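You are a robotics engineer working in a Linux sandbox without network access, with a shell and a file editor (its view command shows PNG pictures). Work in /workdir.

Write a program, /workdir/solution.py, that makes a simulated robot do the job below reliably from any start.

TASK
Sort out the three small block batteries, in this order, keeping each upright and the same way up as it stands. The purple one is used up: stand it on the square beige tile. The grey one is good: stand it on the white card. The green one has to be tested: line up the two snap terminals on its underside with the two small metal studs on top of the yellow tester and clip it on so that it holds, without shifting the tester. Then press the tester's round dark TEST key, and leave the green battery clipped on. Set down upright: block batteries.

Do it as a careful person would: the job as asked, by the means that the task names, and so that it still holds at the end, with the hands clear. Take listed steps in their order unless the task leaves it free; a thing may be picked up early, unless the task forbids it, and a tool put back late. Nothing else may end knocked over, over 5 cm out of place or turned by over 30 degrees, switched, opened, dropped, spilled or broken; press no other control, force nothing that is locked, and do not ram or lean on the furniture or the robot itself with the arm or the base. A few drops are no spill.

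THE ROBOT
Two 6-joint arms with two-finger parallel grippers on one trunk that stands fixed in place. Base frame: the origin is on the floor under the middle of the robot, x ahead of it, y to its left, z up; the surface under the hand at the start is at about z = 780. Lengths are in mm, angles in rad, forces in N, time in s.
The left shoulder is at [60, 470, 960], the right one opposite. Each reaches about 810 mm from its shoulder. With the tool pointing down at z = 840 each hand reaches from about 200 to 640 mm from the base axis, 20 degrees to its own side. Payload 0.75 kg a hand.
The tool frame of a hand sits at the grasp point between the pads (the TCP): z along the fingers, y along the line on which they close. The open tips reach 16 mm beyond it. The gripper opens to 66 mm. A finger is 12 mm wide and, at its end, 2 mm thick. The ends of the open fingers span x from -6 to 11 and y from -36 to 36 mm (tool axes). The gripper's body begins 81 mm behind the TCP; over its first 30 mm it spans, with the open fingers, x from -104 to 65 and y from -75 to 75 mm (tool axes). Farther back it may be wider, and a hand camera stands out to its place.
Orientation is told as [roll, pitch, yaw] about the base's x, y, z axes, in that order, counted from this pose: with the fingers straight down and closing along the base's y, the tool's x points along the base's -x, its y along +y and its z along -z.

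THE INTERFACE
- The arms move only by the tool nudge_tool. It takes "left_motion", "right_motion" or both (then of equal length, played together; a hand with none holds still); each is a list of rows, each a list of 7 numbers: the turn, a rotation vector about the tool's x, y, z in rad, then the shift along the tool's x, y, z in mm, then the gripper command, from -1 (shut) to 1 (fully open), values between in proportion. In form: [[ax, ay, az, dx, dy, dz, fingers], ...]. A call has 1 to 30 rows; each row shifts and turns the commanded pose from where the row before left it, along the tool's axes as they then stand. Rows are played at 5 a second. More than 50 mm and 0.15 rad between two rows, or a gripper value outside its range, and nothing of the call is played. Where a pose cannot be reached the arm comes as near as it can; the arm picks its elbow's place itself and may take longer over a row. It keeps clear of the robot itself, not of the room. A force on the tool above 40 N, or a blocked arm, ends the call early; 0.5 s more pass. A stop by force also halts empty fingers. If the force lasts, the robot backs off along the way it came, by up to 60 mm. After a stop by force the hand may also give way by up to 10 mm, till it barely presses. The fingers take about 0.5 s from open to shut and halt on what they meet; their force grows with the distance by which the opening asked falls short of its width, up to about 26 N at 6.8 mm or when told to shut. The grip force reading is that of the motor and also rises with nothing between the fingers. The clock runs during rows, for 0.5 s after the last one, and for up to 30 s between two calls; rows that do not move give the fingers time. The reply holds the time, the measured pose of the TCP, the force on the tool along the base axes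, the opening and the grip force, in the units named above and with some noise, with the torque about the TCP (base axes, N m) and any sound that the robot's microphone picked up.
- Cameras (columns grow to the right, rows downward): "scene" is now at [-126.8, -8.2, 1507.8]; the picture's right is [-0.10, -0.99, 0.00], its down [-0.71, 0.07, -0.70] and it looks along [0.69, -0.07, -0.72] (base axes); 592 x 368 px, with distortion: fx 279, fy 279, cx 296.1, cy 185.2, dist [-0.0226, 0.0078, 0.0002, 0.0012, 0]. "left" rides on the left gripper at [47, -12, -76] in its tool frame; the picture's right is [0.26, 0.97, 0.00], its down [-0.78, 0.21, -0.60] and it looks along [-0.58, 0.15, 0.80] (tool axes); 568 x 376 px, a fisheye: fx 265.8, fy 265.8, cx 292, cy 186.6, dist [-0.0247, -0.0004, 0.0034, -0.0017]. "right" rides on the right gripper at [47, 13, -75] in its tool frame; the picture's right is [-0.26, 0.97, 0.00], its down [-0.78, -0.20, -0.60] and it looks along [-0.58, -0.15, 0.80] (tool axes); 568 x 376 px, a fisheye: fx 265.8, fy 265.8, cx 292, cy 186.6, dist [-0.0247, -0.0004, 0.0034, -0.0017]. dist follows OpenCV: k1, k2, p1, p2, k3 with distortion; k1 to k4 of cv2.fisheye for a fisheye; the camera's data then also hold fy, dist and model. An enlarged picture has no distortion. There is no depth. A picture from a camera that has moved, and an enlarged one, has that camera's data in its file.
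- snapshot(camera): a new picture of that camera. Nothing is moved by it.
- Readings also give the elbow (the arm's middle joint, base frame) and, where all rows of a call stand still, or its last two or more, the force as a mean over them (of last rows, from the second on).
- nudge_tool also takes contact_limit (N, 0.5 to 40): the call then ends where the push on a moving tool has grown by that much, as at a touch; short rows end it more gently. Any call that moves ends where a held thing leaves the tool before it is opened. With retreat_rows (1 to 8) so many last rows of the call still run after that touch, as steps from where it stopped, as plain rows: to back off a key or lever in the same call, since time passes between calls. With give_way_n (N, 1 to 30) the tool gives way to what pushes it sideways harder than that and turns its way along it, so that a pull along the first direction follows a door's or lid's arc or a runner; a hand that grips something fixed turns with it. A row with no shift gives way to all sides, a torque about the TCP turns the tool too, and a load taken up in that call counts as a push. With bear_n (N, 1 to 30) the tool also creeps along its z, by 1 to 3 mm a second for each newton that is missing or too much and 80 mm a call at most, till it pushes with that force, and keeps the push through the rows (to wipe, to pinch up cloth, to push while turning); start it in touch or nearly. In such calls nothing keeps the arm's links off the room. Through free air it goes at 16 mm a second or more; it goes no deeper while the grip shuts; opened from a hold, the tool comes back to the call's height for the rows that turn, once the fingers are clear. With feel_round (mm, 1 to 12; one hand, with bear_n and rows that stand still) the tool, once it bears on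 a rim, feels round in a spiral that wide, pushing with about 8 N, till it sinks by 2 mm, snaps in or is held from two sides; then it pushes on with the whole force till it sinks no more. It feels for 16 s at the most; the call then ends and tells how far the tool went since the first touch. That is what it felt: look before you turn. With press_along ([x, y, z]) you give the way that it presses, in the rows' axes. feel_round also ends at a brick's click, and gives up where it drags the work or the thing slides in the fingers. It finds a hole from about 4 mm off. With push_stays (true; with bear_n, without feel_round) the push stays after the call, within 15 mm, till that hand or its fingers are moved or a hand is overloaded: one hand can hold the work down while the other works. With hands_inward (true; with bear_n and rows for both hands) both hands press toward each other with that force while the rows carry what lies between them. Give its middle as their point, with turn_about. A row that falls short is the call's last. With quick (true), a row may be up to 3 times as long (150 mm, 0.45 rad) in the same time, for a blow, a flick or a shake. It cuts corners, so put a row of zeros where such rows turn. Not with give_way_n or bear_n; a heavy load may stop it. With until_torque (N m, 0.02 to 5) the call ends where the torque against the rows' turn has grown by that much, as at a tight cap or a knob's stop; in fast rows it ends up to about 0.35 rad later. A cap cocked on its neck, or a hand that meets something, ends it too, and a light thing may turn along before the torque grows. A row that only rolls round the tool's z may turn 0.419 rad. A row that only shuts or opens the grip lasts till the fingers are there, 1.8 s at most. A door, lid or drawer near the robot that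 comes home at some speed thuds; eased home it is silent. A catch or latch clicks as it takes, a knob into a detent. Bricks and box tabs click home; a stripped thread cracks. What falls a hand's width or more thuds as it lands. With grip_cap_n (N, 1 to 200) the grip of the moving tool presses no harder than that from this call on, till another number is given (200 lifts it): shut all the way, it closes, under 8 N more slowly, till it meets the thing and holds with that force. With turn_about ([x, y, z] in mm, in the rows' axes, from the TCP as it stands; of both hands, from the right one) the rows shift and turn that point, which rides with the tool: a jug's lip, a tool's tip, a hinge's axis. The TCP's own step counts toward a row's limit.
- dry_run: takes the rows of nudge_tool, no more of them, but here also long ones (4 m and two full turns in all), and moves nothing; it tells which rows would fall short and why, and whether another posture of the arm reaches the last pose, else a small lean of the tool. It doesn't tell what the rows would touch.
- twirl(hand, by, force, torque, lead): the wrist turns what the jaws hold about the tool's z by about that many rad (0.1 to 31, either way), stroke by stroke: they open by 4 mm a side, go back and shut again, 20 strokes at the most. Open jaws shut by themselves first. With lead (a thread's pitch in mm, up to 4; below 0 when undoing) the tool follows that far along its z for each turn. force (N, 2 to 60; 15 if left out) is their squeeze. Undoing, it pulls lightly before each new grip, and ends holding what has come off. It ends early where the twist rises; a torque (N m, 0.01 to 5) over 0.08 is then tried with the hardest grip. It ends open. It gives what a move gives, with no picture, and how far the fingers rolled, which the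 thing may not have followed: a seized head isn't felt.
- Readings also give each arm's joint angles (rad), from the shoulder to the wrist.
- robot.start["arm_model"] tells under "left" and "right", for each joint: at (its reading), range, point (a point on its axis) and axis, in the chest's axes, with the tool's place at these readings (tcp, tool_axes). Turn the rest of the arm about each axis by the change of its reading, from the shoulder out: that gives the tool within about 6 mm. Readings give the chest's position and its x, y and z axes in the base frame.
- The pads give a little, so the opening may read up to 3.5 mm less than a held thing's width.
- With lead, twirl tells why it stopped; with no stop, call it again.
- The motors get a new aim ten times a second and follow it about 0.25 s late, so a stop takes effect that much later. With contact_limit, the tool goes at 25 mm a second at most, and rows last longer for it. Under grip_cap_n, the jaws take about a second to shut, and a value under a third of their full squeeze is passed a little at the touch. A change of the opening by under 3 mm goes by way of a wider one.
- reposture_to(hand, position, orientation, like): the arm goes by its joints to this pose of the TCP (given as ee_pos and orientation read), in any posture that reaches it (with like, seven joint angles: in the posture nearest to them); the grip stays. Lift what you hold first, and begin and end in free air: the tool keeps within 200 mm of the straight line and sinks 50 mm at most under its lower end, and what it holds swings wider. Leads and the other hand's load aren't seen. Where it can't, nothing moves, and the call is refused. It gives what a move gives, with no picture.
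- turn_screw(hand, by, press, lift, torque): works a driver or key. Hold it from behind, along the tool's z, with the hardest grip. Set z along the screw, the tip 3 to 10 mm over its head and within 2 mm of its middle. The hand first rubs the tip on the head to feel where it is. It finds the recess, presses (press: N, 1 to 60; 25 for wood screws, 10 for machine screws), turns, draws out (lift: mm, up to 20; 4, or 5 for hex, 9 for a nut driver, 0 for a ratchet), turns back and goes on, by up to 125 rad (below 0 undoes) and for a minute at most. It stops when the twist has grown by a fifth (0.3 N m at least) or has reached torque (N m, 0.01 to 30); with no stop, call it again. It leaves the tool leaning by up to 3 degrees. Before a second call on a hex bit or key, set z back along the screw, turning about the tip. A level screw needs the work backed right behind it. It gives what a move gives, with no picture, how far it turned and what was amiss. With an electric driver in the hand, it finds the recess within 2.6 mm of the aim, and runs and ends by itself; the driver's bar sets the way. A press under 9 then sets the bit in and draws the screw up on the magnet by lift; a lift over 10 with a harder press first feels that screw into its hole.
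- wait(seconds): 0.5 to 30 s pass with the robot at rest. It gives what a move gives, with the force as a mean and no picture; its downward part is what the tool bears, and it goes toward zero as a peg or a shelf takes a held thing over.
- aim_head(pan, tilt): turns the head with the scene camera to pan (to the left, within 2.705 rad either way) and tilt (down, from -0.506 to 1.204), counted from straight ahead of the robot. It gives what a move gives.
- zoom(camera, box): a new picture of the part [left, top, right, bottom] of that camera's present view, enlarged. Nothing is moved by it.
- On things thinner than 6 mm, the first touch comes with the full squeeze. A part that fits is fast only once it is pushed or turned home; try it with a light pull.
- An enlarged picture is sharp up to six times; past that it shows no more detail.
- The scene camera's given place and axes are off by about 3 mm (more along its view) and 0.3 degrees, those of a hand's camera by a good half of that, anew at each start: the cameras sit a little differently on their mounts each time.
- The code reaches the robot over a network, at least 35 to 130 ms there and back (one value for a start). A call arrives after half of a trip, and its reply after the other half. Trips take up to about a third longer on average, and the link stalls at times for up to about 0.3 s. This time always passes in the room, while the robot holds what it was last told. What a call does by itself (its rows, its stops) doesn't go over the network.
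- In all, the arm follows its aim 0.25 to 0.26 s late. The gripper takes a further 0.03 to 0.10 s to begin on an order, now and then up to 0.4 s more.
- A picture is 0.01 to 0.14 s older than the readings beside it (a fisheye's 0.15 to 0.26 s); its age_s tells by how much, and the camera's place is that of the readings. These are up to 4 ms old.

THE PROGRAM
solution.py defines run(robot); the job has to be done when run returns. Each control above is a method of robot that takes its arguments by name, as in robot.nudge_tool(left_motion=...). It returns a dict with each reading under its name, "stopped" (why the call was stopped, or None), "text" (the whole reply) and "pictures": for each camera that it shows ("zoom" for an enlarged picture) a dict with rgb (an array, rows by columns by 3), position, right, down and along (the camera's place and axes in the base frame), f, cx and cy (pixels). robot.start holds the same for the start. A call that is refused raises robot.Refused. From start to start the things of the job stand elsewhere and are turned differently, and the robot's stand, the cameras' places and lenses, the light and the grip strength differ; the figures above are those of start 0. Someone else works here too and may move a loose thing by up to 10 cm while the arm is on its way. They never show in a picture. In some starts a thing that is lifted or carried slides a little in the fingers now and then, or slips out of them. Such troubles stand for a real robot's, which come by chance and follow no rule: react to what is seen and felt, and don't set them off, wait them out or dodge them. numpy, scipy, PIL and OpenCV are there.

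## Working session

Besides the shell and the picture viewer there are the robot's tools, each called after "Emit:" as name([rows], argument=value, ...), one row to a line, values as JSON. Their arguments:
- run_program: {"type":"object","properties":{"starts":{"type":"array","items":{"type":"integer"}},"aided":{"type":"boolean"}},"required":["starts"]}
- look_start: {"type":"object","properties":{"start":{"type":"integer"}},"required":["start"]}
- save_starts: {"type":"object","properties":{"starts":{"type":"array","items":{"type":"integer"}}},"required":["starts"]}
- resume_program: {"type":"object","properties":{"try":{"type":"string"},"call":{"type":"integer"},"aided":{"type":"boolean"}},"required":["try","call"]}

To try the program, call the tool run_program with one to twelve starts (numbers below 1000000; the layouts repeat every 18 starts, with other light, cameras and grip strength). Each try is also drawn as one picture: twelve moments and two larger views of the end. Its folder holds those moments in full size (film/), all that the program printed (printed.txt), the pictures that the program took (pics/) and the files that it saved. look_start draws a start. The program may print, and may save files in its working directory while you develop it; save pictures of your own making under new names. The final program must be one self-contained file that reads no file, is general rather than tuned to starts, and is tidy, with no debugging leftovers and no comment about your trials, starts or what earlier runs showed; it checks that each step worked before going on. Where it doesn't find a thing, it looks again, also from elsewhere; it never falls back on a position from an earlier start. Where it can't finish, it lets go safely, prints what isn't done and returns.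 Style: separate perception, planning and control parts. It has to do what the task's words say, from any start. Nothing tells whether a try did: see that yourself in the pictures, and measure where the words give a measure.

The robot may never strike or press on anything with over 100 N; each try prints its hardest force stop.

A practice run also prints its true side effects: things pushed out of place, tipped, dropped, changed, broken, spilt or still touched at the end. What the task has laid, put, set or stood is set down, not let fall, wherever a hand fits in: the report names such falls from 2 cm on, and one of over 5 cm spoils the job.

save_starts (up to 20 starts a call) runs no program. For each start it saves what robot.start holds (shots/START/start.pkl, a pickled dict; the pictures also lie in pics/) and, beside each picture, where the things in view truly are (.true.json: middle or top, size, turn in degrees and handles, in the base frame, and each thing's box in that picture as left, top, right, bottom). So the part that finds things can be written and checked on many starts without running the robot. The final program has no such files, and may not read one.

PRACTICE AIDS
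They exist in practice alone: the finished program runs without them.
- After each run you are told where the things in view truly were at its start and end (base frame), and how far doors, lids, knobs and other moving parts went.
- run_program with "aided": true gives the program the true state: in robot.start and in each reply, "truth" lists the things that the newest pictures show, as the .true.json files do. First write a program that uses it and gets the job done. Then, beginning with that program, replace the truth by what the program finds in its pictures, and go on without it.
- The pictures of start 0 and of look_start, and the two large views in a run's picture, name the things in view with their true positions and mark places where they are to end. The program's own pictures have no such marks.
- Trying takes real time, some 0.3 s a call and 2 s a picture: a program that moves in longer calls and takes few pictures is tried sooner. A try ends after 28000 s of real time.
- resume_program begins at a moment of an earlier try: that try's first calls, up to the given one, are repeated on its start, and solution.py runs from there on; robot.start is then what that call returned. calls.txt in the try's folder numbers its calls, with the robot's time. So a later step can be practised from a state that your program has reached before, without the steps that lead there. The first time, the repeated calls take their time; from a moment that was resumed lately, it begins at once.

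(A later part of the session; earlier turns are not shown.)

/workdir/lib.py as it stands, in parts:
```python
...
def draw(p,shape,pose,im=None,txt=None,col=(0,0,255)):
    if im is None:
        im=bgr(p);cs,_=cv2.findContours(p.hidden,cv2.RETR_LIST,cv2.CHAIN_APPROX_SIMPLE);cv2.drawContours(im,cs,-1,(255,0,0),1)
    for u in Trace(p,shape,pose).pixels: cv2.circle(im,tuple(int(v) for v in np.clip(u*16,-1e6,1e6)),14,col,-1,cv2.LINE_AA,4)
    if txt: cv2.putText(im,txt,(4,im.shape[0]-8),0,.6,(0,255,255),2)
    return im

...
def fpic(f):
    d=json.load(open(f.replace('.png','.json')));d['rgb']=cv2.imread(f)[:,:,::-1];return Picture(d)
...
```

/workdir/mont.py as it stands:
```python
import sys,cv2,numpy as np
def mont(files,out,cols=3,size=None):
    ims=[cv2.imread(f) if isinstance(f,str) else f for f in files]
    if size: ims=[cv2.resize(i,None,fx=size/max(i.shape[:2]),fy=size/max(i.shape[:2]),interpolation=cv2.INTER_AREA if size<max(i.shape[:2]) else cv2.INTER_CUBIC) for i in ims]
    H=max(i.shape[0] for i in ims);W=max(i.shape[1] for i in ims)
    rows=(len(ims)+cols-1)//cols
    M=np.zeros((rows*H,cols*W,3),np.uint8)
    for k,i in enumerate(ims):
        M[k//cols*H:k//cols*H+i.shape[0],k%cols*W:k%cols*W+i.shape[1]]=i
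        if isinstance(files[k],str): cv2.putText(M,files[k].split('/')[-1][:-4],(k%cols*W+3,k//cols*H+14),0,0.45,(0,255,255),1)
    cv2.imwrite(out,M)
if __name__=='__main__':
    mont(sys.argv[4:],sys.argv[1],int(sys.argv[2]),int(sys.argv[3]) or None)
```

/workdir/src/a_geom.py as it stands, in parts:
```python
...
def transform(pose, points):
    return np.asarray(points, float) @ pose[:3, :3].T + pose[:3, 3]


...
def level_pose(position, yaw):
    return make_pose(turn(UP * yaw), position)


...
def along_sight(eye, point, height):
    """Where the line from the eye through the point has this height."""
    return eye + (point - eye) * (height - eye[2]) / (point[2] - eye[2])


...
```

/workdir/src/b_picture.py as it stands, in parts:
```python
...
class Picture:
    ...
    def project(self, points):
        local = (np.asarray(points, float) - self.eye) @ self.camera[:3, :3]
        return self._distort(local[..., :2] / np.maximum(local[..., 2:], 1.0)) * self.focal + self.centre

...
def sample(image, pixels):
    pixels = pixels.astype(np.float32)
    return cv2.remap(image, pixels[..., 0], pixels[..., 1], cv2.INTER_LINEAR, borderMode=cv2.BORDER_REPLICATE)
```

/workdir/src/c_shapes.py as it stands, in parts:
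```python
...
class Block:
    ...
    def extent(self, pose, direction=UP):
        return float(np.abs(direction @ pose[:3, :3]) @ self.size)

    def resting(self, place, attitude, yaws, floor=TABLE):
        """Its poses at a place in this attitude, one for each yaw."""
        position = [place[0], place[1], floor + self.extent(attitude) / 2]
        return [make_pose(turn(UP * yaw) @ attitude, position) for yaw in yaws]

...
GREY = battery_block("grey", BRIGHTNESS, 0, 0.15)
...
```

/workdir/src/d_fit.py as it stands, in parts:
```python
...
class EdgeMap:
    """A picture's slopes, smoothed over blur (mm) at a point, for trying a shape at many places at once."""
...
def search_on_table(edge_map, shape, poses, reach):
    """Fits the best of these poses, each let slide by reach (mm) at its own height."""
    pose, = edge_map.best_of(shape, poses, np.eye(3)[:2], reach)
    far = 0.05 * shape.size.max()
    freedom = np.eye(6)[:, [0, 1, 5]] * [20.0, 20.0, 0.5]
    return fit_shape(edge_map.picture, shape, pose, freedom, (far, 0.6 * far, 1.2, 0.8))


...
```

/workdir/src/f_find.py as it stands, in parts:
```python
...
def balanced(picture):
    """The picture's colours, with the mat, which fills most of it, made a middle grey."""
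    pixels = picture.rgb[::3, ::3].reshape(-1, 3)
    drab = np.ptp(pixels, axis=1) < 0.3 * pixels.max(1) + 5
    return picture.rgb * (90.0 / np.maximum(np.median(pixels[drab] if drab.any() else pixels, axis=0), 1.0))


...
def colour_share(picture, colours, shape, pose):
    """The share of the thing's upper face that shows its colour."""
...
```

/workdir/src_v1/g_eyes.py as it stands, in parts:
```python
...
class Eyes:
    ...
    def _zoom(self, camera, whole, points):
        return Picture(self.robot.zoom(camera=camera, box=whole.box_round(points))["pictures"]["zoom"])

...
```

Emit:
run_program(starts=[56,57,58,59,60,61,62,63,64,65,66,67])

```text
start 56: the program ran to its end; ended at 229 s after 194 calls; force stops 0; side effects: none; picture: runs/020_start56/film.png
truly, at the start (base frame, mm): purple block battery middle [419.0, 186.0, 803.0], turned 140.0 degrees; ceramic tile middle [273.0, 297.0, 784.0], turned 77.0 degrees; grey block battery middle [316.0, -255.0, 803.0], turned -66.0 degrees; job card middle [271.0, -361.0, 780.0], turned 148.0 degrees; fuse and battery tester middle [322.0, 49.0, 795.0], turned 8.0 degrees; test key middle [341.0, 74.0, 806.0], slid to -0.0 (shut 0.0, open 2.0); green block battery middle [410.0, -160.0, 803.0], turned -180.0 degrees; spare 2 A fuse middle [510.0, -155.0, 783.0], turned 144.0 degrees; relay board middle [580.0, -240.0, 788.0], turned 166.0 degrees; sleeved earth link middle [551.0, 63.0, 783.0], turned -161.0 degrees; spare heat sink middle [530.0, 260.0, 791.0], turned -90.0 degrees; tuner board middle [570.0, 146.0, 786.0], turned -180.0 degrees; brass wool pot middle [660.0, -50.0, 800.0], turned -180.0 degrees
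truly, at the end (base frame, mm): purple block battery middle [274.0, 296.0, 811.0], turned 140.0 degrees; ceramic tile middle [273.0, 297.0, 784.0], turned 77.0 degrees; grey block battery middle [272.0, -361.0, 804.0], turned -60.0 degrees; job card middle [271.0, -361.0, 780.0], turned 148.0 degrees; fuse and battery tester middle [322.0, 48.0, 795.0], turned 8.0 degrees; test key middle [341.0, 73.0, 806.0], slid to -0.0 (shut 0.0, open 2.0); bass speaker box middle [560.0, -638.0, 814.0], turned 180.0 degrees; button board middle [580.0, 630.0, 786.0], turned -163.0 degrees; paste spreader middle [550.0, 430.0, 784.0], turned 156.0 degrees; cord cover plate middle [622.0, -466.0, 818.0], turned 164.0 degrees; thermal paste tin middle [515.0, 345.0, 789.0], turned -180.0 degrees; ink pad middle [640.0, 730.0, 785.0], turned -167.0 degrees; mains connector middle [654.0, -418.0, 808.0], turned 180.0 degrees; flux brush middle [355.0, -989.0, 786.0], turned 180.0 degrees; backlight strip middle [655.0, 380.0, 787.0], turned -180.0 degrees; spare heat sink middle [530.0, 260.0, 791.0], turned -90.0 degrees
truly, parts that move: test key slides from 0 (shut) to 2 (open) mm: -0 at the start, -0 to 1.5 on the way, -0 at the end; board holder jaw slides from 0 (shut) to 22 (open) mm: -0 at the start, -0 to -0 on the way, -0 at the end
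The job is done.

start 57: the program ran to its end; ended at 222 s after 195 calls; force stops 0; side effects: none; picture: runs/020_start57/film.png
truly, at the start (base frame, mm): purple block battery middle [375.0, 145.0, 803.0], turned -111.0 degrees; ceramic tile middle [384.0, 284.0, 784.0], turned 149.0 degrees; grey block battery middle [382.0, -340.0, 803.0], turned -178.0 degrees; job card middle [297.0, -378.0, 780.0], turned 8.0 degrees; fuse and battery tester middle [284.0, 22.0, 795.0], turned 15.0 degrees; test key middle [300.0, 49.0, 806.0], slid to -0.0 (shut 0.0, open 2.0); sleeved earth link middle [551.0, 63.0, 783.0], turned -161.0 degrees; green block battery middle [410.0, -160.0, 803.0], turned 180.0 degrees; tuner board middle [570.0, 146.0, 786.0], turned 180.0 degrees; spare heat sink middle [530.0, 260.0, 791.0], turned -90.0 degrees; thermal paste tin middle [515.0, 345.0, 789.0], turned 180.0 degrees; solder reel middle [644.0, 40.0, 813.0], turned 180.0 degrees; brass wool pot middle [660.0, -50.0, 800.0], turned 180.0 degrees; relay board middle [580.0, -240.0, 788.0], turned 166.0 degrees; soldering iron middle [750.0, -15.0, 825.0], turned -90.0 degrees; paste spreader middle [550.0, 430.0, 784.0], turned 156.0 degrees
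truly, at the end (base frame, mm): purple block battery middle [385.0, 283.0, 811.0], turned -121.0 degrees; ceramic tile middle [384.0, 284.0, 784.0], turned 149.0 degrees; grey block battery middle [297.0, -379.0, 804.0], turned -160.0 degrees; job card middle [297.0, -378.0, 780.0], turned 8.0 degrees; fuse and battery tester middle [284.0, 22.0, 795.0], turned 15.0 degrees; test key middle [300.0, 49.0, 806.0], slid to -0.0 (shut 0.0, open 2.0); bass speaker box middle [560.0, -638.0, 814.0], turned 180.0 degrees; button board middle [580.0, 630.0, 786.0], turned -163.0 degrees; cord cover plate middle [622.0, -467.0, 818.0], turned 164.0 degrees; paste spreader middle [550.0, 430.0, 784.0], turned 156.0 degrees; thermal paste tin middle [515.0, 345.0, 789.0], turned 180.0 degrees; ink pad middle [640.0, 730.0, 785.0], turned -167.0 degrees; mains connector middle [653.0, -418.0, 808.0], turned 180.0 degrees; backlight strip middle [655.0, 380.0, 787.0], turned 180.0 degrees; spare heat sink middle [530.0, 260.0, 791.0], turned -90.0 degrees
truly, parts that move: test key slides from 0 (shut) to 2 (open) mm: -0 at the start, -0 to 1.5 on the way, -0 at the end; board holder jaw slides from 0 (shut) to 22 (open) mm: -0 at the start, -0 to -0 on the way, -0 at the end
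The job is done.

start 58: the program ran to its end; ended at 236 s after 197 calls; force stops 0; side effects: none; picture: runs/020_start58/film.png
truly, at the start (base frame, mm): purple block battery middle [509.0, 91.0, 803.0], turned -70.0 degrees; ceramic tile middle [467.0, 300.0, 784.0], turned 39.0 degrees; grey block battery middle [441.0, -228.0, 803.0], turned -83.0 degrees; job card middle [377.0, -375.0, 780.0], turned -114.0 degrees; fuse and battery tester middle [462.0, -25.0, 795.0], turned -36.0 degrees; test key middle [493.0, -20.0, 806.0], slid to -0.0 (shut 0.0, open 2.0); green block battery middle [510.0, -160.0, 803.0], turned 180.0 degrees; relay board middle [680.0, -240.0, 788.0], turned 166.0 degrees
truly, at the end (base frame, mm): purple block battery middle [469.0, 299.0, 811.0], turned -40.0 degrees; ceramic tile middle [467.0, 300.0, 784.0], turned 39.0 degrees; grey block battery middle [377.0, -376.0, 804.0], turned -81.0 degrees; job card middle [377.0, -375.0, 780.0], turned -114.0 degrees; fuse and battery tester middle [462.0, -26.0, 795.0], turned -36.0 degrees; test key middle [493.0, -21.0, 806.0], slid to -0.0 (shut 0.0, open 2.0); bass speaker box middle [660.0, -638.0, 814.0], turned 180.0 degrees; button board middle [680.0, 630.0, 786.0], turned -163.0 degrees; paste spreader middle [650.0, 430.0, 784.0], turned 156.0 degrees; thermal paste tin middle [615.0, 345.0, 789.0], turned 180.0 degrees; cord cover plate middle [722.0, -467.0, 818.0], turned 164.0 degrees
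truly, parts that move: test key slides from 0 (shut) to 2 (open) mm: -0 at the start, -0 to 1.5 on the way, -0 at the end; board holder jaw slides from 0 (shut) to 22 (open) mm: -0 at the start, -0 to -0 on the way, -0 at the end
The job is done.

start 59: the program ran to its end; ended at 225 s after 194 calls; force stops 0; side effects: none; picture: runs/020_start59/film.png
truly, at the start (base frame, mm): purple block battery middle [508.0, 115.0, 803.0], turned -24.0 degrees; ceramic tile middle [386.0, 183.0, 784.0], turned -53.0 degrees; grey block battery middle [439.0, -210.0, 803.0], turned 57.0 degrees; job card middle [370.0, -380.0, 780.0], turned -148.0 degrees; fuse and battery tester middle [553.0, -98.0, 795.0], turned 41.0 degrees; green block battery middle [510.0, -210.0, 803.0], turned 180.0 degrees; spare 2 A fuse middle [610.0, -205.0, 783.0], turned 144.0 degrees; spare 5 A fuse middle [650.0, -205.0, 783.0], turned -160.0 degrees; relay board middle [680.0, -290.0, 788.0], turned 166.0 degrees; cord cover plate middle [722.0, -517.0, 818.0], turned 164.0 degrees; mains connector middle [753.0, -468.0, 808.0], turned 180.0 degrees; sleeved earth link middle [651.0, 13.0, 783.0], turned -161.0 degrees; brass wool pot middle [760.0, -100.0, 800.0], turned 180.0 degrees
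truly, at the end (base frame, mm): purple block battery middle [388.0, 183.0, 811.0], turned -40.0 degrees; ceramic tile middle [386.0, 183.0, 784.0], turned -53.0 degrees; grey block battery middle [370.0, -380.0, 804.0], turned 20.0 degrees; job card middle [370.0, -380.0, 780.0], turned -148.0 degrees; fuse and battery tester middle [553.0, -99.0, 795.0], turned 41.0 degrees; test key middle [555.0, -67.0, 806.0], slid to -0.0 (shut 0.0, open 2.0); bass speaker box middle [660.0, -688.0, 814.0], turned 180.0 degrees; button board middle [680.0, 580.0, 786.0], turned -163.0 degrees; cord cover plate middle [722.0, -517.0, 818.0], turned 164.0 degrees
truly, parts that move: test key slides from 0 (shut) to 2 (open) mm: -0 at the start, -0 to 1.5 on the way, -0 at the end; board holder jaw slides from 0 (shut) to 22 (open) mm: -0 at the start, -0 to -0 on the way, -0 at the end
The job is done.

start 60: the program ran to its end; ended at 233 s after 193 calls; force stops 0; side effects: none; picture: runs/020_start60/film.png
truly, at the start (base frame, mm): purple block battery middle [375.0, 64.0, 803.0], turned -120.0 degrees; ceramic tile middle [397.0, 236.0, 784.0], turned 65.0 degrees; grey block battery middle [482.0, -347.0, 803.0], turned -13.0 degrees; job card middle [320.0, -322.0, 780.0], turned 77.0 degrees; fuse and battery tester middle [396.0, -115.0, 795.0], turned 12.0 degrees; test key middle [413.0, -89.0, 806.0], slid to -0.0 (shut 0.0, open 2.0); green block battery middle [460.0, -210.0, 803.0], turned 180.0 degrees; spare 2 A fuse middle [560.0, -205.0, 783.0], turned 144.0 degrees; spare 5 A fuse middle [600.0, -205.0, 783.0], turned -160.0 degrees; relay board middle [630.0, -290.0, 788.0], turned 166.0 degrees; cord cover plate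 middle [672.0, -517.0, 818.0], turned 164.0 degrees; mains connector middle [703.0, -468.0, 808.0], turned 180.0 degrees; sleeved earth link middle [601.0, 13.0, 783.0], turned -161.0 degrees; spare heat sink middle [580.0, 210.0, 791.0], turned -90.0 degrees; brass wool pot middle [710.0, -100.0, 800.0], turned 180.0 degrees; board holder jaw middle [770.0, -229.0, 822.0], slid to -0.0 (shut 0.0, open 22.0)
truly, at the end (base frame, mm): purple block battery middle [397.0, 233.0, 811.0], turned -119.0 degrees; ceramic tile middle [397.0, 236.0, 784.0], turned 65.0 degrees; grey block battery middle [319.0, -321.0, 804.0], turned -60.0 degrees; job card middle [320.0, -322.0, 780.0], turned 77.0 degrees; fuse and battery tester middle [396.0, -115.0, 795.0], turned 12.0 degrees; test key middle [413.0, -89.0, 806.0], slid to -0.0 (shut 0.0, open 2.0); bass speaker box middle [610.0, -688.0, 814.0], turned 180.0 degrees; button board middle [630.0, 580.0, 786.0], turned -163.0 degrees; cord cover plate middle [672.0, -517.0, 818.0], turned 164.0 degrees; paste spreader middle [600.0, 380.0, 784.0], turned 156.0 degrees; ink pad middle [690.0, 680.0, 785.0], turned -167.0 degrees; thermal paste tin middle [565.0, 295.0, 789.0], turned 180.0 degrees; mains connector middle [703.0, -468.0, 808.0], turned 180.0 degrees
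truly, parts that move: test key slides from 0 (shut) to 2 (open) mm: -0 at the start, -0 to 1.5 on the way, -0 at the end; board holder jaw slides from 0 (shut) to 22 (open) mm: -0 at the start, -0 to -0 on the way, -0 at the end
The job is done.

start 61: the program ran to its end; ended at 302 s after 230 calls; force stops 0; side effects: none; picture: runs/020_start61/film.png
truly, at the start (base frame, mm): purple block battery middle [397.0, 72.0, 803.0], turned 141.0 degrees; ceramic tile middle [468.0, 245.0, 784.0], turned 170.0 degrees; grey block battery middle [549.0, -184.0, 803.0], turned -116.0 degrees; job card middle [468.0, -457.0, 780.0], turned 123.0 degrees; fuse and battery tester middle [462.0, -37.0, 795.0], turned -32.0 degrees; test key middle [492.0, -30.0, 806.0], slid to -0.0 (shut 0.0, open 2.0); green block battery middle [510.0, -210.0, 803.0], turned -180.0 degrees; spare heat sink middle [630.0, 210.0, 791.0], turned -90.0 degrees; sleeved earth link middle [651.0, 13.0, 783.0], turned -161.0 degrees; thermal paste tin middle [615.0, 295.0, 789.0], turned -180.0 degrees; tuner board middle [670.0, 96.0, 786.0], turned -180.0 degrees; relay board middle [680.0, -290.0, 788.0], turned 166.0 degrees
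truly, at the end (base frame, mm): purple block battery middle [469.0, 244.0, 811.0], turned 139.0 degrees; ceramic tile middle [468.0, 245.0, 784.0], turned 170.0 degrees; grey block battery middle [468.0, -458.0, 804.0], turned -160.0 degrees; job card middle [468.0, -457.0, 780.0], turned 123.0 degrees; fuse and battery tester middle [462.0, -37.0, 795.0], turned -32.0 degrees; test key middle [493.0, -30.0, 806.0], slid to -0.0 (shut 0.0, open 2.0); bass speaker box middle [660.0, -688.0, 814.0], turned 180.0 degrees; button board middle [680.0, 580.0, 786.0], turned -163.0 degrees; cord cover plate middle [722.0, -516.0, 818.0], turned 164.0 degrees
truly, parts that move: test key slides from 0 (shut) to 2 (open) mm: -0 at the start, -0 to 1.5 on the way, -0 at the end; board holder jaw slides from 0 (shut) to 22 (open) mm: -0 at the start, -0 to -0 on the way, -0 at the end
The job is done.

start 62: the program ran to its end; ended at 228 s after 199 calls; force stops 0; side effects: none; picture: runs/020_start62/film.png
truly, at the start (base frame, mm): purple block battery middle [470.0, 43.0, 803.0], turned -139.0 degrees; ceramic tile middle [455.0, 253.0, 784.0], turned -9.0 degrees; grey block battery middle [484.0, -301.0, 803.0], turned 36.0 degrees; job card middle [394.0, -314.0, 780.0], turned -43.0 degrees; fuse and battery tester middle [411.0, -88.0, 795.0], turned 103.0 degrees; test key middle [384.0, -72.0, 806.0], slid to -0.0 (shut 0.0, open 2.0); green block battery middle [510.0, -210.0, 803.0], turned 180.0 degrees; relay board middle [680.0, -290.0, 788.0], turned 166.0 degrees
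truly, at the end (base frame, mm): purple block battery middle [458.0, 253.0, 811.0], turned -140.0 degrees; ceramic tile middle [455.0, 253.0, 784.0], turned -9.0 degrees; grey block battery middle [395.0, -314.0, 804.0], turned 40.0 degrees; job card middle [394.0, -314.0, 780.0], turned -43.0 degrees; fuse and battery tester middle [411.0, -88.0, 795.0], turned 103.0 degrees; test key middle [384.0, -72.0, 806.0], slid to -0.0 (shut 0.0, open 2.0); bass speaker box middle [660.0, -688.0, 814.0], turned 180.0 degrees; button board middle [680.0, 580.0, 786.0], turned -163.0 degrees; cord cover plate middle [722.0, -517.0, 818.0], turned 164.0 degrees
truly, parts that move: test key slides from 0 (shut) to 2 (open) mm: -0 at the start, -0 to 1.5 on the way, -0 at the end; board holder jaw slides from 0 (shut) to 22 (open) mm: -0 at the start, -0 to -0 on the way, -0 at the end
The job is done.

start 63: the program ran to its end; ended at 224 s after 196 calls; force stops 0; side effects: none; picture: runs/020_start63/film.png
truly, at the start (base frame, mm): purple block battery middle [502.0, 93.0, 803.0], turned -107.0 degrees; ceramic tile middle [348.0, 135.0, 784.0], turned 164.0 degrees; grey block battery middle [436.0, -382.0, 803.0], turned 84.0 degrees; job card middle [291.0, -432.0, 780.0], turned -22.0 degrees; fuse and battery tester middle [444.0, -54.0, 795.0], turned -50.0 degrees; test key middle [475.0, -57.0, 806.0], slid to -0.0 (shut 0.0, open 2.0); green block battery middle [460.0, -210.0, 803.0], turned 180.0 degrees; sleeved earth link middle [601.0, 13.0, 783.0], turned -161.0 degrees; spare 2 A fuse middle [560.0, -205.0, 783.0], turned 144.0 degrees; spare heat sink middle [580.0, 210.0, 791.0], turned -90.0 degrees; tuner board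 middle [620.0, 96.0, 786.0], turned 180.0 degrees; spare 5 A fuse middle [600.0, -205.0, 783.0], turned -160.0 degrees; relay board middle [630.0, -290.0, 788.0], turned 166.0 degrees; thermal paste tin middle [565.0, 295.0, 789.0], turned 180.0 degrees; solder reel middle [694.0, -10.0, 813.0], turned 180.0 degrees; brass wool pot middle [710.0, -100.0, 800.0], turned 180.0 degrees
truly, at the end (base frame, mm): purple block battery middle [349.0, 130.0, 811.0], turned -119.0 degrees; ceramic tile middle [348.0, 135.0, 784.0], turned 164.0 degrees; grey block battery middle [291.0, -432.0, 804.0], turned 100.0 degrees; job card middle [291.0, -432.0, 780.0], turned -22.0 degrees; fuse and battery tester middle [444.0, -54.0, 795.0], turned -50.0 degrees; test key middle [475.0, -56.0, 806.0], slid to -0.0 (shut 0.0, open 2.0); bass speaker box middle [610.0, -688.0, 814.0], turned 180.0 degrees; button board middle [630.0, 580.0, 786.0], turned -163.0 degrees; cord cover plate middle [672.0, -517.0, 818.0], turned 164.0 degrees; paste spreader middle [600.0, 380.0, 784.0], turned 156.0 degrees; ink pad middle [690.0, 680.0, 785.0], turned -167.0 degrees; thermal paste tin middle [565.0, 295.0, 789.0], turned 180.0 degrees; mains connector middle [703.0, -468.0, 808.0], turned 180.0 degrees
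truly, parts that move: test key slides from 0 (shut) to 2 (open) mm: -0 at the start, -0 to 1.5 on the way, -0 at the end; board holder jaw slides from 0 (shut) to 22 (open) mm: -0 at the start, -0 to -0 on the way, -0 at the end
The job is done.

start 64: the program ran to its end; ended at 237 s after 195 calls; force stops 0; side effects: none; picture: runs/020_start64/film.png
truly, at the start (base frame, mm): purple block battery middle [290.0, 60.0, 803.0], turned 169.0 degrees; ceramic tile middle [339.0, 257.0, 784.0], turned -23.0 degrees; grey block battery middle [451.0, -336.0, 803.0], turned 84.0 degrees; job card middle [359.0, -342.0, 780.0], turned -64.0 degrees; fuse and battery tester middle [421.0, -31.0, 795.0], turned 51.0 degrees; test key middle [418.0, 0.0, 806.0], slid to -0.0 (shut 0.0, open 2.0); green block battery middle [410.0, -210.0, 803.0], turned 180.0 degrees; relay board middle [580.0, -290.0, 788.0], turned 166.0 degrees; sleeved earth link middle [551.0, 13.0, 783.0], turned -161.0 degrees; cord cover plate middle [622.0, -517.0, 818.0], turned 164.0 degrees; spare heat sink middle [530.0, 210.0, 791.0], turned -90.0 degrees; tuner board middle [570.0, 96.0, 786.0], turned 180.0 degrees; mains connector middle [653.0, -468.0, 808.0], turned 180.0 degrees; board holder jaw middle [720.0, -229.0, 822.0], slid to -0.0 (shut 0.0, open 22.0); thermal paste tin middle [515.0, 295.0, 789.0], turned 180.0 degrees; board holder middle [720.0, -280.0, 800.0], turned 180.0 degrees
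truly, at the end (base frame, mm): purple block battery middle [340.0, 255.0, 811.0], turned -140.0 degrees; ceramic tile middle [339.0, 257.0, 784.0], turned -23.0 degrees; grey block battery middle [359.0, -341.0, 804.0], turned 100.0 degrees; job card middle [359.0, -342.0, 780.0], turned -64.0 degrees; fuse and battery tester middle [421.0, -31.0, 795.0], turned 51.0 degrees; test key middle [417.0, 0.0, 806.0], slid to -0.0 (shut 0.0, open 2.0); bass speaker box middle [560.0, -688.0, 814.0], turned 180.0 degrees; button board middle [580.0, 580.0, 786.0], turned -163.0 degrees; cord cover plate middle [622.0, -517.0, 818.0], turned 164.0 degrees; ink pad middle [640.0, 680.0, 785.0], turned -167.0 degrees; paste spreader middle [550.0, 380.0, 784.0], turned 156.0 degrees; mains connector middle [653.0, -468.0, 808.0], turned 180.0 degrees; thermal paste tin middle [515.0, 295.0, 789.0], turned 180.0 degrees
truly, parts that move: test key slides from 0 (shut) to 2 (open) mm: -0 at the start, -0 to 1.5 on the way, -0 at the end; board holder jaw slides from 0 (shut) to 22 (open) mm: -0 at the start, -0 to -0 on the way, -0 at the end
The job is done.

start 65: the program ran to its end; ended at 242 s after 193 calls; force stops 0; side effects: none; picture: runs/020_start65/film.png
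truly, at the start (base frame, mm): purple block battery middle [417.0, 172.0, 803.0], turned 9.0 degrees; ceramic tile middle [399.0, 269.0, 784.0], turned 122.0 degrees; grey block battery middle [476.0, -214.0, 803.0], turned 33.0 degrees; job card middle [308.0, -254.0, 780.0], turned 103.0 degrees; fuse and battery tester middle [358.0, -20.0, 795.0], turned 73.0 degrees; test key middle [343.0, 7.0, 806.0], slid to -0.0 (shut 0.0, open 2.0); green block battery middle [460.0, -160.0, 803.0], turned 180.0 degrees; spare 2 A fuse middle [560.0, -155.0, 783.0], turned 144.0 degrees; spare heat sink middle [580.0, 260.0, 791.0], turned -90.0 degrees; sleeved earth link middle [601.0, 63.0, 783.0], turned -161.0 degrees; relay board middle [630.0, -240.0, 788.0], turned 166.0 degrees; tuner board middle [620.0, 146.0, 786.0], turned 180.0 degrees; thermal paste tin middle [565.0, 345.0, 789.0], turned 180.0 degrees
truly, at the end (base frame, mm): purple block battery middle [401.0, 268.0, 811.0], turned 60.0 degrees; ceramic tile middle [399.0, 269.0, 784.0], turned 122.0 degrees; grey block battery middle [309.0, -254.0, 804.0], turned 120.0 degrees; job card middle [308.0, -254.0, 780.0], turned 103.0 degrees; fuse and battery tester middle [358.0, -21.0, 795.0], turned 73.0 degrees; test key middle [343.0, 7.0, 806.0], slid to -0.0 (shut 0.0, open 2.0); bass speaker box middle [610.0, -638.0, 814.0], turned 180.0 degrees; button board middle [630.0, 630.0, 786.0], turned -163.0 degrees; paste spreader middle [600.0, 430.0, 784.0], turned 156.0 degrees; thermal paste tin middle [565.0, 345.0, 789.0], turned 180.0 degrees; cord cover plate middle [672.0, -467.0, 818.0], turned 164.0 degrees; ink pad middle [690.0, 730.0, 785.0], turned -167.0 degrees; flux brush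 middle [405.0, -990.0, 786.0], turned 180.0 degrees
truly, parts that move: test key slides from 0 (shut) to 2 (open) mm: -0 at the start, -0 to 1.5 on the way, -0 at the end; board holder jaw slides from 0 (shut) to 22 (open) mm: -0 at the start, -0 to -0 on the way, -0 at the end
The job is done.

start 66: the program ran to its end; ended at 227 s after 190 calls; force stops 0; side effects: none; picture: runs/020_start66/film.png
truly, at the start (base frame, mm): purple block battery middle [442.0, 225.0, 803.0], turned 70.0 degrees; ceramic tile middle [338.0, 298.0, 784.0], turned 67.0 degrees; grey block battery middle [423.0, -254.0, 803.0], turned -102.0 degrees; job card middle [352.0, -345.0, 780.0], turned 132.0 degrees; fuse and battery tester middle [370.0, 25.0, 795.0], turned 86.0 degrees; test key middle [349.0, 48.0, 806.0], slid to -0.0 (shut 0.0, open 2.0); green block battery middle [460.0, -160.0, 803.0], turned 180.0 degrees; spare 2 A fuse middle [560.0, -155.0, 783.0], turned 144.0 degrees; spare 5 A fuse middle [600.0, -155.0, 783.0], turned -160.0 degrees; sleeved earth link middle [601.0, 63.0, 783.0], turned -161.0 degrees; relay board middle [630.0, -240.0, 788.0], turned 166.0 degrees; spare heat sink middle [580.0, 260.0, 791.0], turned -90.0 degrees; tuner board middle [620.0, 146.0, 786.0], turned 180.0 degrees; thermal paste tin middle [565.0, 345.0, 789.0], turned 180.0 degrees; solder reel middle [694.0, 40.0, 813.0], turned 180.0 degrees; brass wool pot middle [710.0, -50.0, 800.0], turned 180.0 degrees
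truly, at the end (base frame, mm): purple block battery middle [339.0, 296.0, 811.0], turned 60.0 degrees; ceramic tile middle [338.0, 298.0, 784.0], turned 67.0 degrees; grey block battery middle [357.0, -345.0, 804.0], turned -80.0 degrees; job card middle [352.0, -345.0, 780.0], turned 132.0 degrees; fuse and battery tester middle [370.0, 25.0, 795.0], turned 86.0 degrees; test key middle [349.0, 48.0, 806.0], slid to -0.0 (shut 0.0, open 2.0); bass speaker box middle [610.0, -638.0, 814.0], turned 180.0 degrees; button board middle [630.0, 630.0, 786.0], turned -163.0 degrees; cord cover plate middle [672.0, -467.0, 818.0], turned 164.0 degrees; paste spreader middle [600.0, 430.0, 784.0], turned 156.0 degrees; thermal paste tin middle [565.0, 345.0, 789.0], turned 180.0 degrees; ink pad middle [690.0, 730.0, 785.0], turned -167.0 degrees; flux brush middle [405.0, -990.0, 786.0], turned 180.0 degrees
truly, parts that move: test key slides from 0 (shut) to 2 (open) mm: -0 at the start, -0 to 1.5 on the way, -0 at the end; board holder jaw slides from 0 (shut) to 22 (open) mm: -0 at the start, -0 to -0 on the way, -0 at the end
The job is done.

start 67: the program ran to its end; ended at 248 s after 208 calls; force stops 0; side effects: none; picture: runs/020_start67/film.png
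truly, at the start (base frame, mm): purple block battery middle [498.0, 119.0, 803.0], turned 56.0 degrees; ceramic tile middle [348.0, 208.0, 784.0], turned -81.0 degrees; grey block battery middle [508.0, -167.0, 803.0], turned 60.0 degrees; job card middle [423.0, -290.0, 780.0], turned 17.0 degrees; fuse and battery tester middle [379.0, -89.0, 795.0], turned -113.0 degrees; test key middle [391.0, -118.0, 806.0], slid to -0.0 (shut 0.0, open 2.0); green block battery middle [460.0, -210.0, 803.0], turned 180.0 degrees; spare heat sink middle [580.0, 210.0, 791.0], turned -90.0 degrees; sleeved earth link middle [601.0, 13.0, 783.0], turned -161.0 degrees; tuner board middle [620.0, 96.0, 786.0], turned 180.0 degrees; thermal paste tin middle [565.0, 295.0, 789.0], turned 180.0 degrees; solder reel middle [694.0, -10.0, 813.0], turned 180.0 degrees
truly, at the end (base frame, mm): purple block battery middle [348.0, 206.0, 811.0], turned 0.0 degrees; ceramic tile middle [348.0, 208.0, 784.0], turned -81.0 degrees; grey block battery middle [423.0, -289.0, 804.0], turned 40.0 degrees; job card middle [423.0, -290.0, 780.0], turned 17.0 degrees; fuse and battery tester middle [379.0, -89.0, 795.0], turned -113.0 degrees; test key middle [391.0, -118.0, 806.0], slid to -0.0 (shut 0.0, open 2.0); bass speaker box middle [610.0, -688.0, 814.0], turned 180.0 degrees; button board middle [630.0, 580.0, 786.0], turned -163.0 degrees; cord cover plate middle [672.0, -517.0, 818.0], turned 164.0 degrees; paste spreader middle [600.0, 380.0, 784.0], turned 156.0 degrees; ink pad middle [690.0, 680.0, 785.0], turned -167.0 degrees; thermal paste tin middle [565.0, 295.0, 789.0], turned 180.0 degrees; mains connector middle [703.0, -468.0, 808.0], turned 180.0 degrees
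truly, parts that move: test key slides from 0 (shut) to 2 (open) mm: -0 at the start, -0 to 1.5 on the way, -0 at the end; board holder jaw slides from 0 (shut) to 22 (open) mm: -0 at the start, -0 to -0 on the way, -0 at the end
The job is done.
```

```bash
cd /workdir && ls runs/020_start61 runs/020_start61/film | head -40; cat runs/020_start61/printed.txt; for s in 56 57 58 59 60 61 62 63 64 65 66 67; do echo "$s: $(cat runs/020_start$s/printed.txt | tr '\n' ' ')"; done; head -5 runs/020_start61/calls.txt
```

```text
runs/020_start61:
calls.txt
film
film.png
pics
printed.txt
solution.py

runs/020_start61/film:
00_0s.png
01_33s.png
02_59s.png
03_75s.png
04_98s.png
05_118s.png
06_141s.png
07_167s.png
08_198s.png
09_242s.png
10_281s.png
11_302s.png
The job is done.
56: The job is done. 
57: The job is done. 
58: The job is done. 
59: The job is done. 
60: The job is done. 
61: The job is done. 
62: The job is done. 
63: The job is done. 
64: The job is done. 
65: The job is done. 
66: The job is done. 
67: The job is done. 
1 5.0 s nudge_tool
2 8.5 s nudge_tool
3 9.7 s aim_head
4 9.7 s snapshot
5 9.8 s zoom
```

View /workdir/runs/020_start61/film.png

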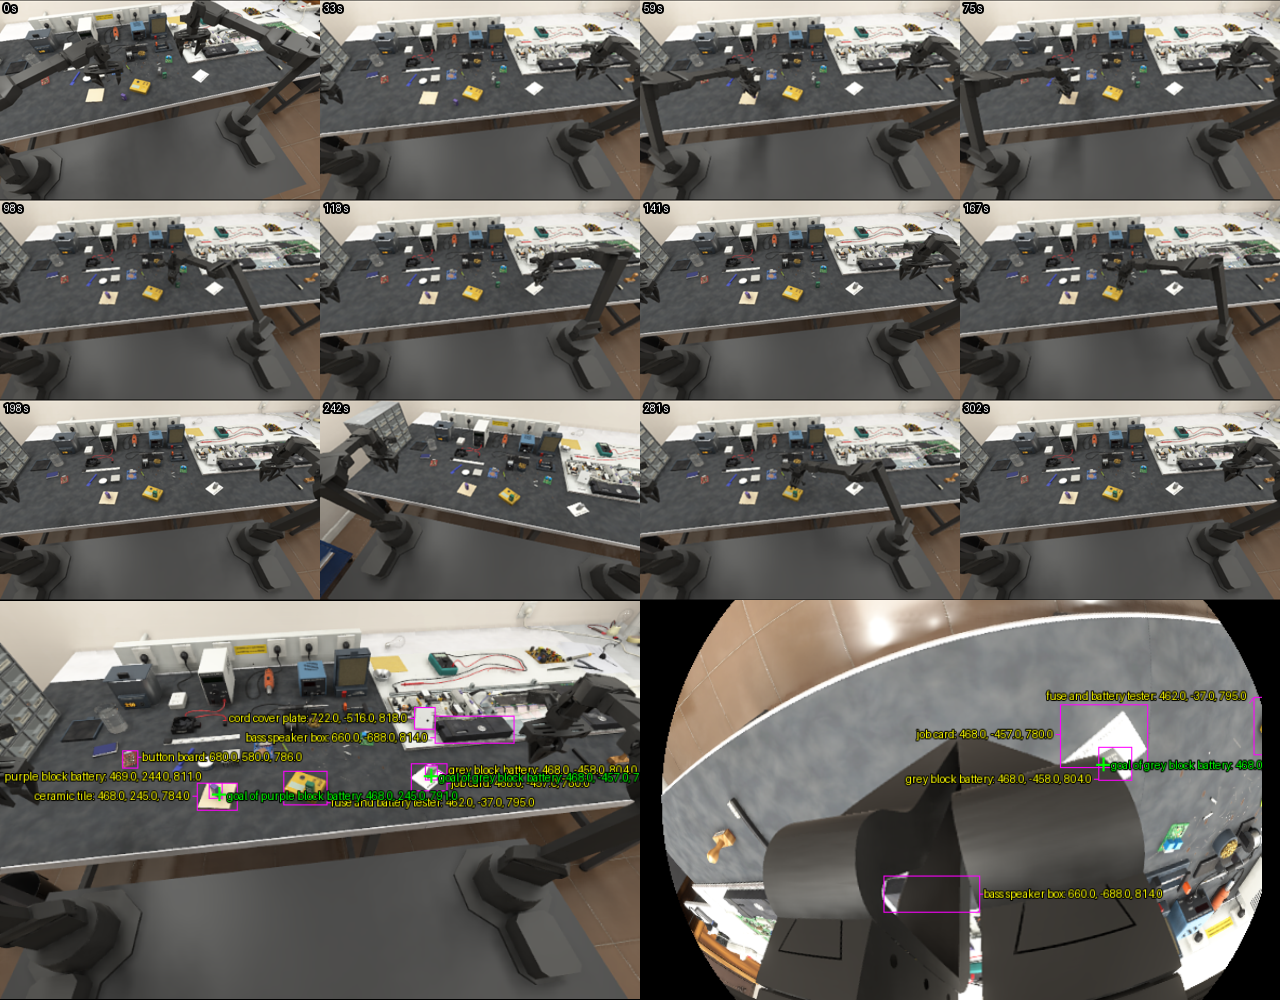

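```bash
cd /workdir && sed -n 165,230p runs/020_start61/calls.txt | tr '\n' ';'; ls runs/020_start61/pics | grep png | tail -60 | tr '\n' ' '
```

```text
165 197.7 s aim_head;166 197.7 s snapshot;167 197.8 s zoom;168 197.8 s zoom;169 197.9 s zoom;170 198.2 s zoom;171 198.8 s zoom;172 199.3 s zoom;173 199.9 s zoom;174 199.9 s zoom;175 200.0 s zoom;176 219.5 s zoom;177 220.1 s zoom;178 220.8 s zoom;179 221.4 s zoom;180 223.3 s aim_head;181 223.4 s snapshot;182 223.4 s zoom;183 223.5 s zoom;184 223.5 s zoom;185 241.9 s zoom;186 242.6 s zoom;187 243.3 s zoom;188 244.0 s zoom;189 246.2 s aim_head;190 246.2 s snapshot;191 246.2 s zoom;192 246.3 s zoom;193 246.3 s zoom;194 264.6 s zoom;195 266.7 s aim_head;196 266.7 s snapshot;197 266.8 s zoom;198 266.8 s zoom;199 266.9 s zoom;200 267.2 s zoom;201 267.8 s zoom;202 268.3 s zoom;203 275.1 s nudge_tool;204 276.1 s wait;205 276.2 s zoom;206 277.9 s nudge_tool;207 279.0 s nudge_tool;208 280.0 s wait;209 280.1 s zoom;210 280.9 s nudge_tool;211 281.9 s nudge_tool;212 282.9 s nudge_tool;213 283.8 s nudge_tool;214 284.8 s nudge_tool;215 285.7 s nudge_tool;216 286.7 s nudge_tool;217 287.6 s nudge_tool;218 288.6 s nudge_tool;219 289.5 s nudge_tool;220 290.7 s nudge_tool;221 293.1 s nudge_tool;222 298.9 s nudge_tool;223 299.9 s aim_head;224 299.9 s snapshot;225 300.0 s zoom;226 300.1 s zoom;227 300.2 s zoom;228 300.4 s zoom;229 301.0 s zoom;230 301.6 s zoom;131_zoom.png 132_zoom.png 133_zoom.png 134_zoom.png 138_zoom.png 141_zoom.png 144_zoom.png 146_zoom.png 150_zoom.png 153_zoom.png 156_zoom.png 160_zoom.png 163_zoom.png 165_zoom.png 168_zoom.png 172_zoom.png 174_zoom.png 190_scene.png 191_zoom.png 192_zoom.png 193_zoom.png 194_zoom.png 195_zoom.png 196_zoom.png 197_zoom.png 198_zoom.png 199_zoom.png 200_zoom.png 202_zoom.png 203_zoom.png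 204_zoom.png 206_scene.png 207_zoom.png 208_zoom.png 209_zoom.png 210_zoom.png 212_zoom.png 213_zoom.png 214_zoom.png 216_scene.png 217_zoom.png 218_zoom.png 219_zoom.png 220_zoom.png 223_scene.png 224_zoom.png 225_zoom.png 226_zoom.png 227_zoom.png 228_zoom.png 229_zoom.png 232_zoom.png 236_zoom.png 253_scene.png 254_zoom.png 255_zoom.png 256_zoom.png 257_zoom.png 258_zoom.png 259_zoom.png 
```

```bash
cd /workdir && python3 - <<'E'
from PIL import Image, ImageDraw
import glob
ns=[191,192,193,194,195,196,200,202,203,204,210,212,213,214,220,224,225,226,227,228,229,255,256,259]
W=Image.new('RGB',(6*260,4*260))
for i,n in enumerate(ns):
    im=Image.open(f'runs/020_start61/pics/{n}_zoom.png').convert('RGB'); im.thumbnail((258,258))
    ImageDraw.Draw(im).text((3,3),str(n),fill=(255,0,0))
    W.paste(im,((i%6)*260,(i//6)*260))
W.save('pics/m.png')
E
```

```text
(no output)
```

View /workdir/pics/m.png

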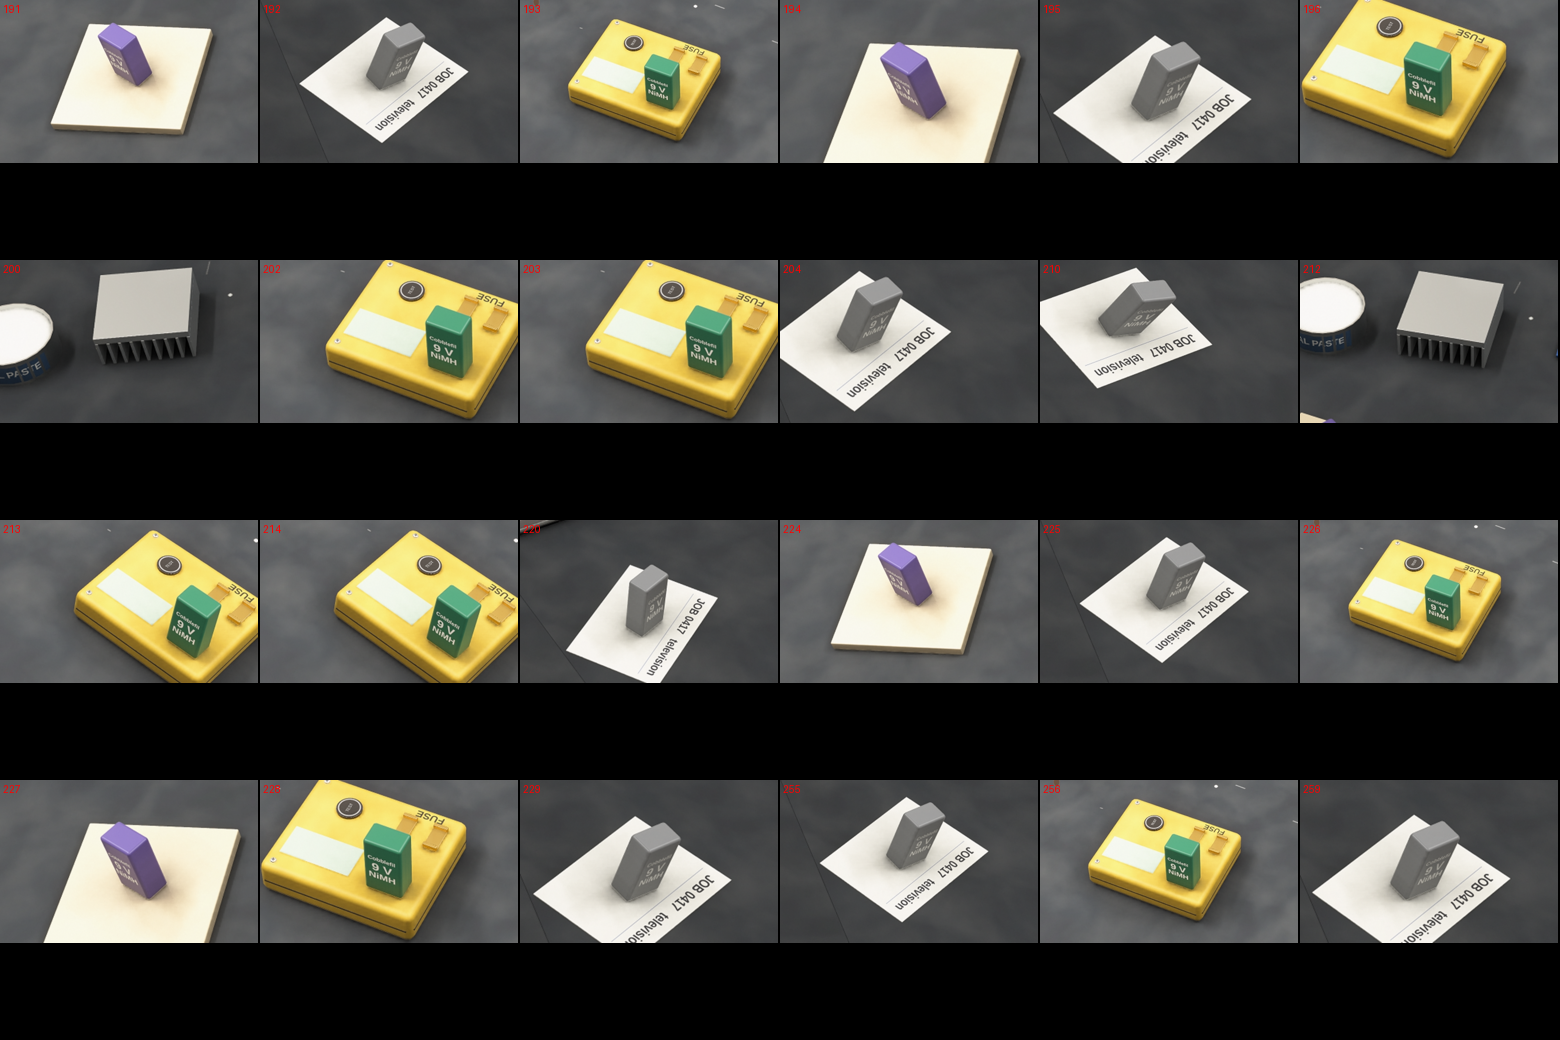

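```bash
cd /workdir && cat lib.py; cat runs/020_start61/pics/195_zoom.json; ls
```

```text
import glob,pickle,json,os,sys
_src=''.join(open(f).read() for f in sorted(glob.glob('/workdir/src/[a-z]_*.py')))
exec(compile(_src,'core','exec'))
from mont import mont
np.set_printoptions(precision=2,suppress=True,linewidth=200)
def loadrun(d):
    D=pickle.load(open(d+'/data.pkl','rb'))
    for p in D['pics']:
        if 'pic' in p and p['pic']['rgb'].ndim==1: p['pic']['rgb']=cv2.imdecode(p['pic']['rgb'],1)
    return D
def bgr(p): return np.ascontiguousarray(p.rgb[:,:,::-1].astype(np.uint8))
SH={'purple block battery':PURPLE,'grey block battery':GREY,'green block battery':GREEN,'fuse and battery tester':TESTER,'ceramic tile':TILE,'job card':CARD}
def truth(D,n): t=D['truth'][n];return SH[n].standing(t['centre'],np.radians(t['yaw']))
def draw(p,shape,pose,im=None,txt=None,col=(0,0,255)):
    if im is None:
        im=bgr(p);cs,_=cv2.findContours(p.hidden,cv2.RETR_LIST,cv2.CHAIN_APPROX_SIMPLE);cv2.drawContours(im,cs,-1,(255,0,0),1)
    for u in Trace(p,shape,pose).pixels: cv2.circle(im,tuple(int(v) for v in np.clip(u*16,-1e6,1e6)),14,col,-1,cv2.LINE_AA,4)
    if txt: cv2.putText(im,txt,(4,im.shape[0]-8),0,.6,(0,255,255),2)
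    return im

def LOG(*a,**k): pass
NM={s.name:s for s in THINGS}
def loadlog(d): return pickle.load(open(d+'/data.pkl','rb'))
def pic(e):
    p=Picture.__new__(Picture);p.__dict__.update(e['picture']);p.rgb=cv2.imdecode(p.rgb,1).astype(np.float32);p.hidden=cv2.imdecode(p.hidden,0);return p
D57=np.array([1,1,1,57.3,57.3,57.3])
def fpic(f):
    d=json.load(open(f.replace('.png','.json')));d['rgb']=cv2.imread(f)[:,:,::-1];return Picture(d)
def rawfiles(d,L):
    calls=[e['call'] for e in L if e['tag']=='call' and e['name'] in('zoom','snapshot')]
    fs=[f for f in sorted(glob.glob(d+'/pics/*.png')) if not os.path.basename(f).startswith('000')]
    return dict(zip(calls,fs)) if len(fs)==len(calls) else None
def yaw_of(pose): return float(np.arctan2(pose[1, 0], pose[0, 0]))
def tilt_of(pose): return float(np.arccos(np.clip(pose[2, 2], -1.0, 1.0)))
{"position": [-133.2, -8.9, 1498.5], "right": [-0.1207, -0.9927, 0.0], "down": [-0.7902, 0.096, -0.6053], "along": [0.6009, -0.073, -0.796], "f": 3498.5, "cx": -1077.4, "cy": 549.9, "age_s": 0.039}__pycache__
an1.py
an2.py
an3.py
an4.py
an5.py
an6.py
base.py
build.sh
cal.py
cp.py
ds.py
ed.py
final.sh
final_v0.py
final_v1.py
fing.py
j1.py
kin.py
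kp.py
lb.py
lb2.py
lib.py
mont.py
ov.py
pics
reach.py
rel.py
res.py
runs
shots
show.py
showg.py
showm.py
slides.py
solution.py
src
src_v1
src_v2
start0
t1.py
t10.py
t11.py
t12.py
t13.py
t2.py
t3.py
t4.py
t5.py
t6.py
t7.py
t8.py
t9.py
tl.py
tr.py
ts.py
util.py
```

```bash
cd /workdir && cat > g1.py <<'E'
from lib import *
def trial(picture,shape,pose,reach):
    edge_map, colours = EdgeMap(picture, pose[:3, 3], 0.02 * shape.size.max()), balanced(picture)
    floor, yaws = pose[2, 3] - shape.extent(pose) / 2, np.arange(0, shape.period - 0.01, np.radians(7.5))
    out=[]
    for attitude in shape.attitudes:
        spot = along_sight(picture.eye, pose[:3, 3], floor + shape.extent(attitude) / 2)
        fit = search_on_table(edge_map, shape, shape.resting(spot, attitude, yaws, floor), reach)
        out.append((fit,colour_share(picture, colours, shape, fit.pose)))
    return out,colours
if __name__=='__main__':
    ims=[]
    for n in (195,204,210,220,229,259):
        p=fpic(f'runs/020_start61/pics/{n}_zoom.png')
        pose=level_pose([468,-458,803.3],np.radians(-160))
        out,col=trial(p,GREY,pose,12)
        print(n,[(round(f.support,2),round(f.merit),round(c,2)) for f,c in out],out[0][0].pose[:3,3], sample(col,p.project(transform(out[0][0].pose,[[[0,0,22.7]]]))), np.median(p.rgb.reshape(-1,3),0))
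        ims.append(draw(p,GREY,out[0][0].pose))
    cv2.imwrite('pics/m.png',np.vstack([np.hstack(ims[:3]),np.hstack(ims[3:])]))
E
python3 g1.py
```

```text
195 [(np.float64(1.0), 302, 1.0), (np.float64(0.55), 72, 1.0), (np.float64(0.5), 73, 1.0)] [ 470.32 -454.96  803.3 ] [[[208.62 204.88 200.82]]] [68. 69. 70.]
204 [(np.float64(1.0), 291, 1.0), (np.float64(0.48), 54, 0.98), (np.float64(0.48), 66, 1.0)] [ 470.39 -454.82  803.3 ] [[[207.79 204.23 200.42]]] [68. 69. 70.]
210 [(np.float64(0.99), 282, 1.0), (np.float64(0.57), 70, 1.0), (np.float64(0.45), 48, 1.0)] [ 469.52 -454.65  803.3 ] [[[208.77 205.74 201.52]]] [68. 69. 70.]
220 [(np.float64(1.0), 256, 1.0), (np.float64(0.46), 44, 1.0), (np.float64(0.47), 49, 1.0)] [ 471.03 -454.85  803.3 ] [[[211.3  207.12 202.82]]] [69. 70. 71.]
229 [(np.float64(1.0), 301, 1.0), (np.float64(0.54), 75, 1.0), (np.float64(0.49), 69, 1.0)] [ 470.22 -455.02  803.3 ] [[[209.35 206.51 201.86]]] [68. 69. 70.]
259 [(np.float64(1.0), 303, 1.0), (np.float64(0.47), 57, 1.0), (np.float64(0.48), 64, 1.0)] [ 470.41 -454.85  803.3 ] [[[209.57 205.11 199.73]]] [68. 69. 70.]
```

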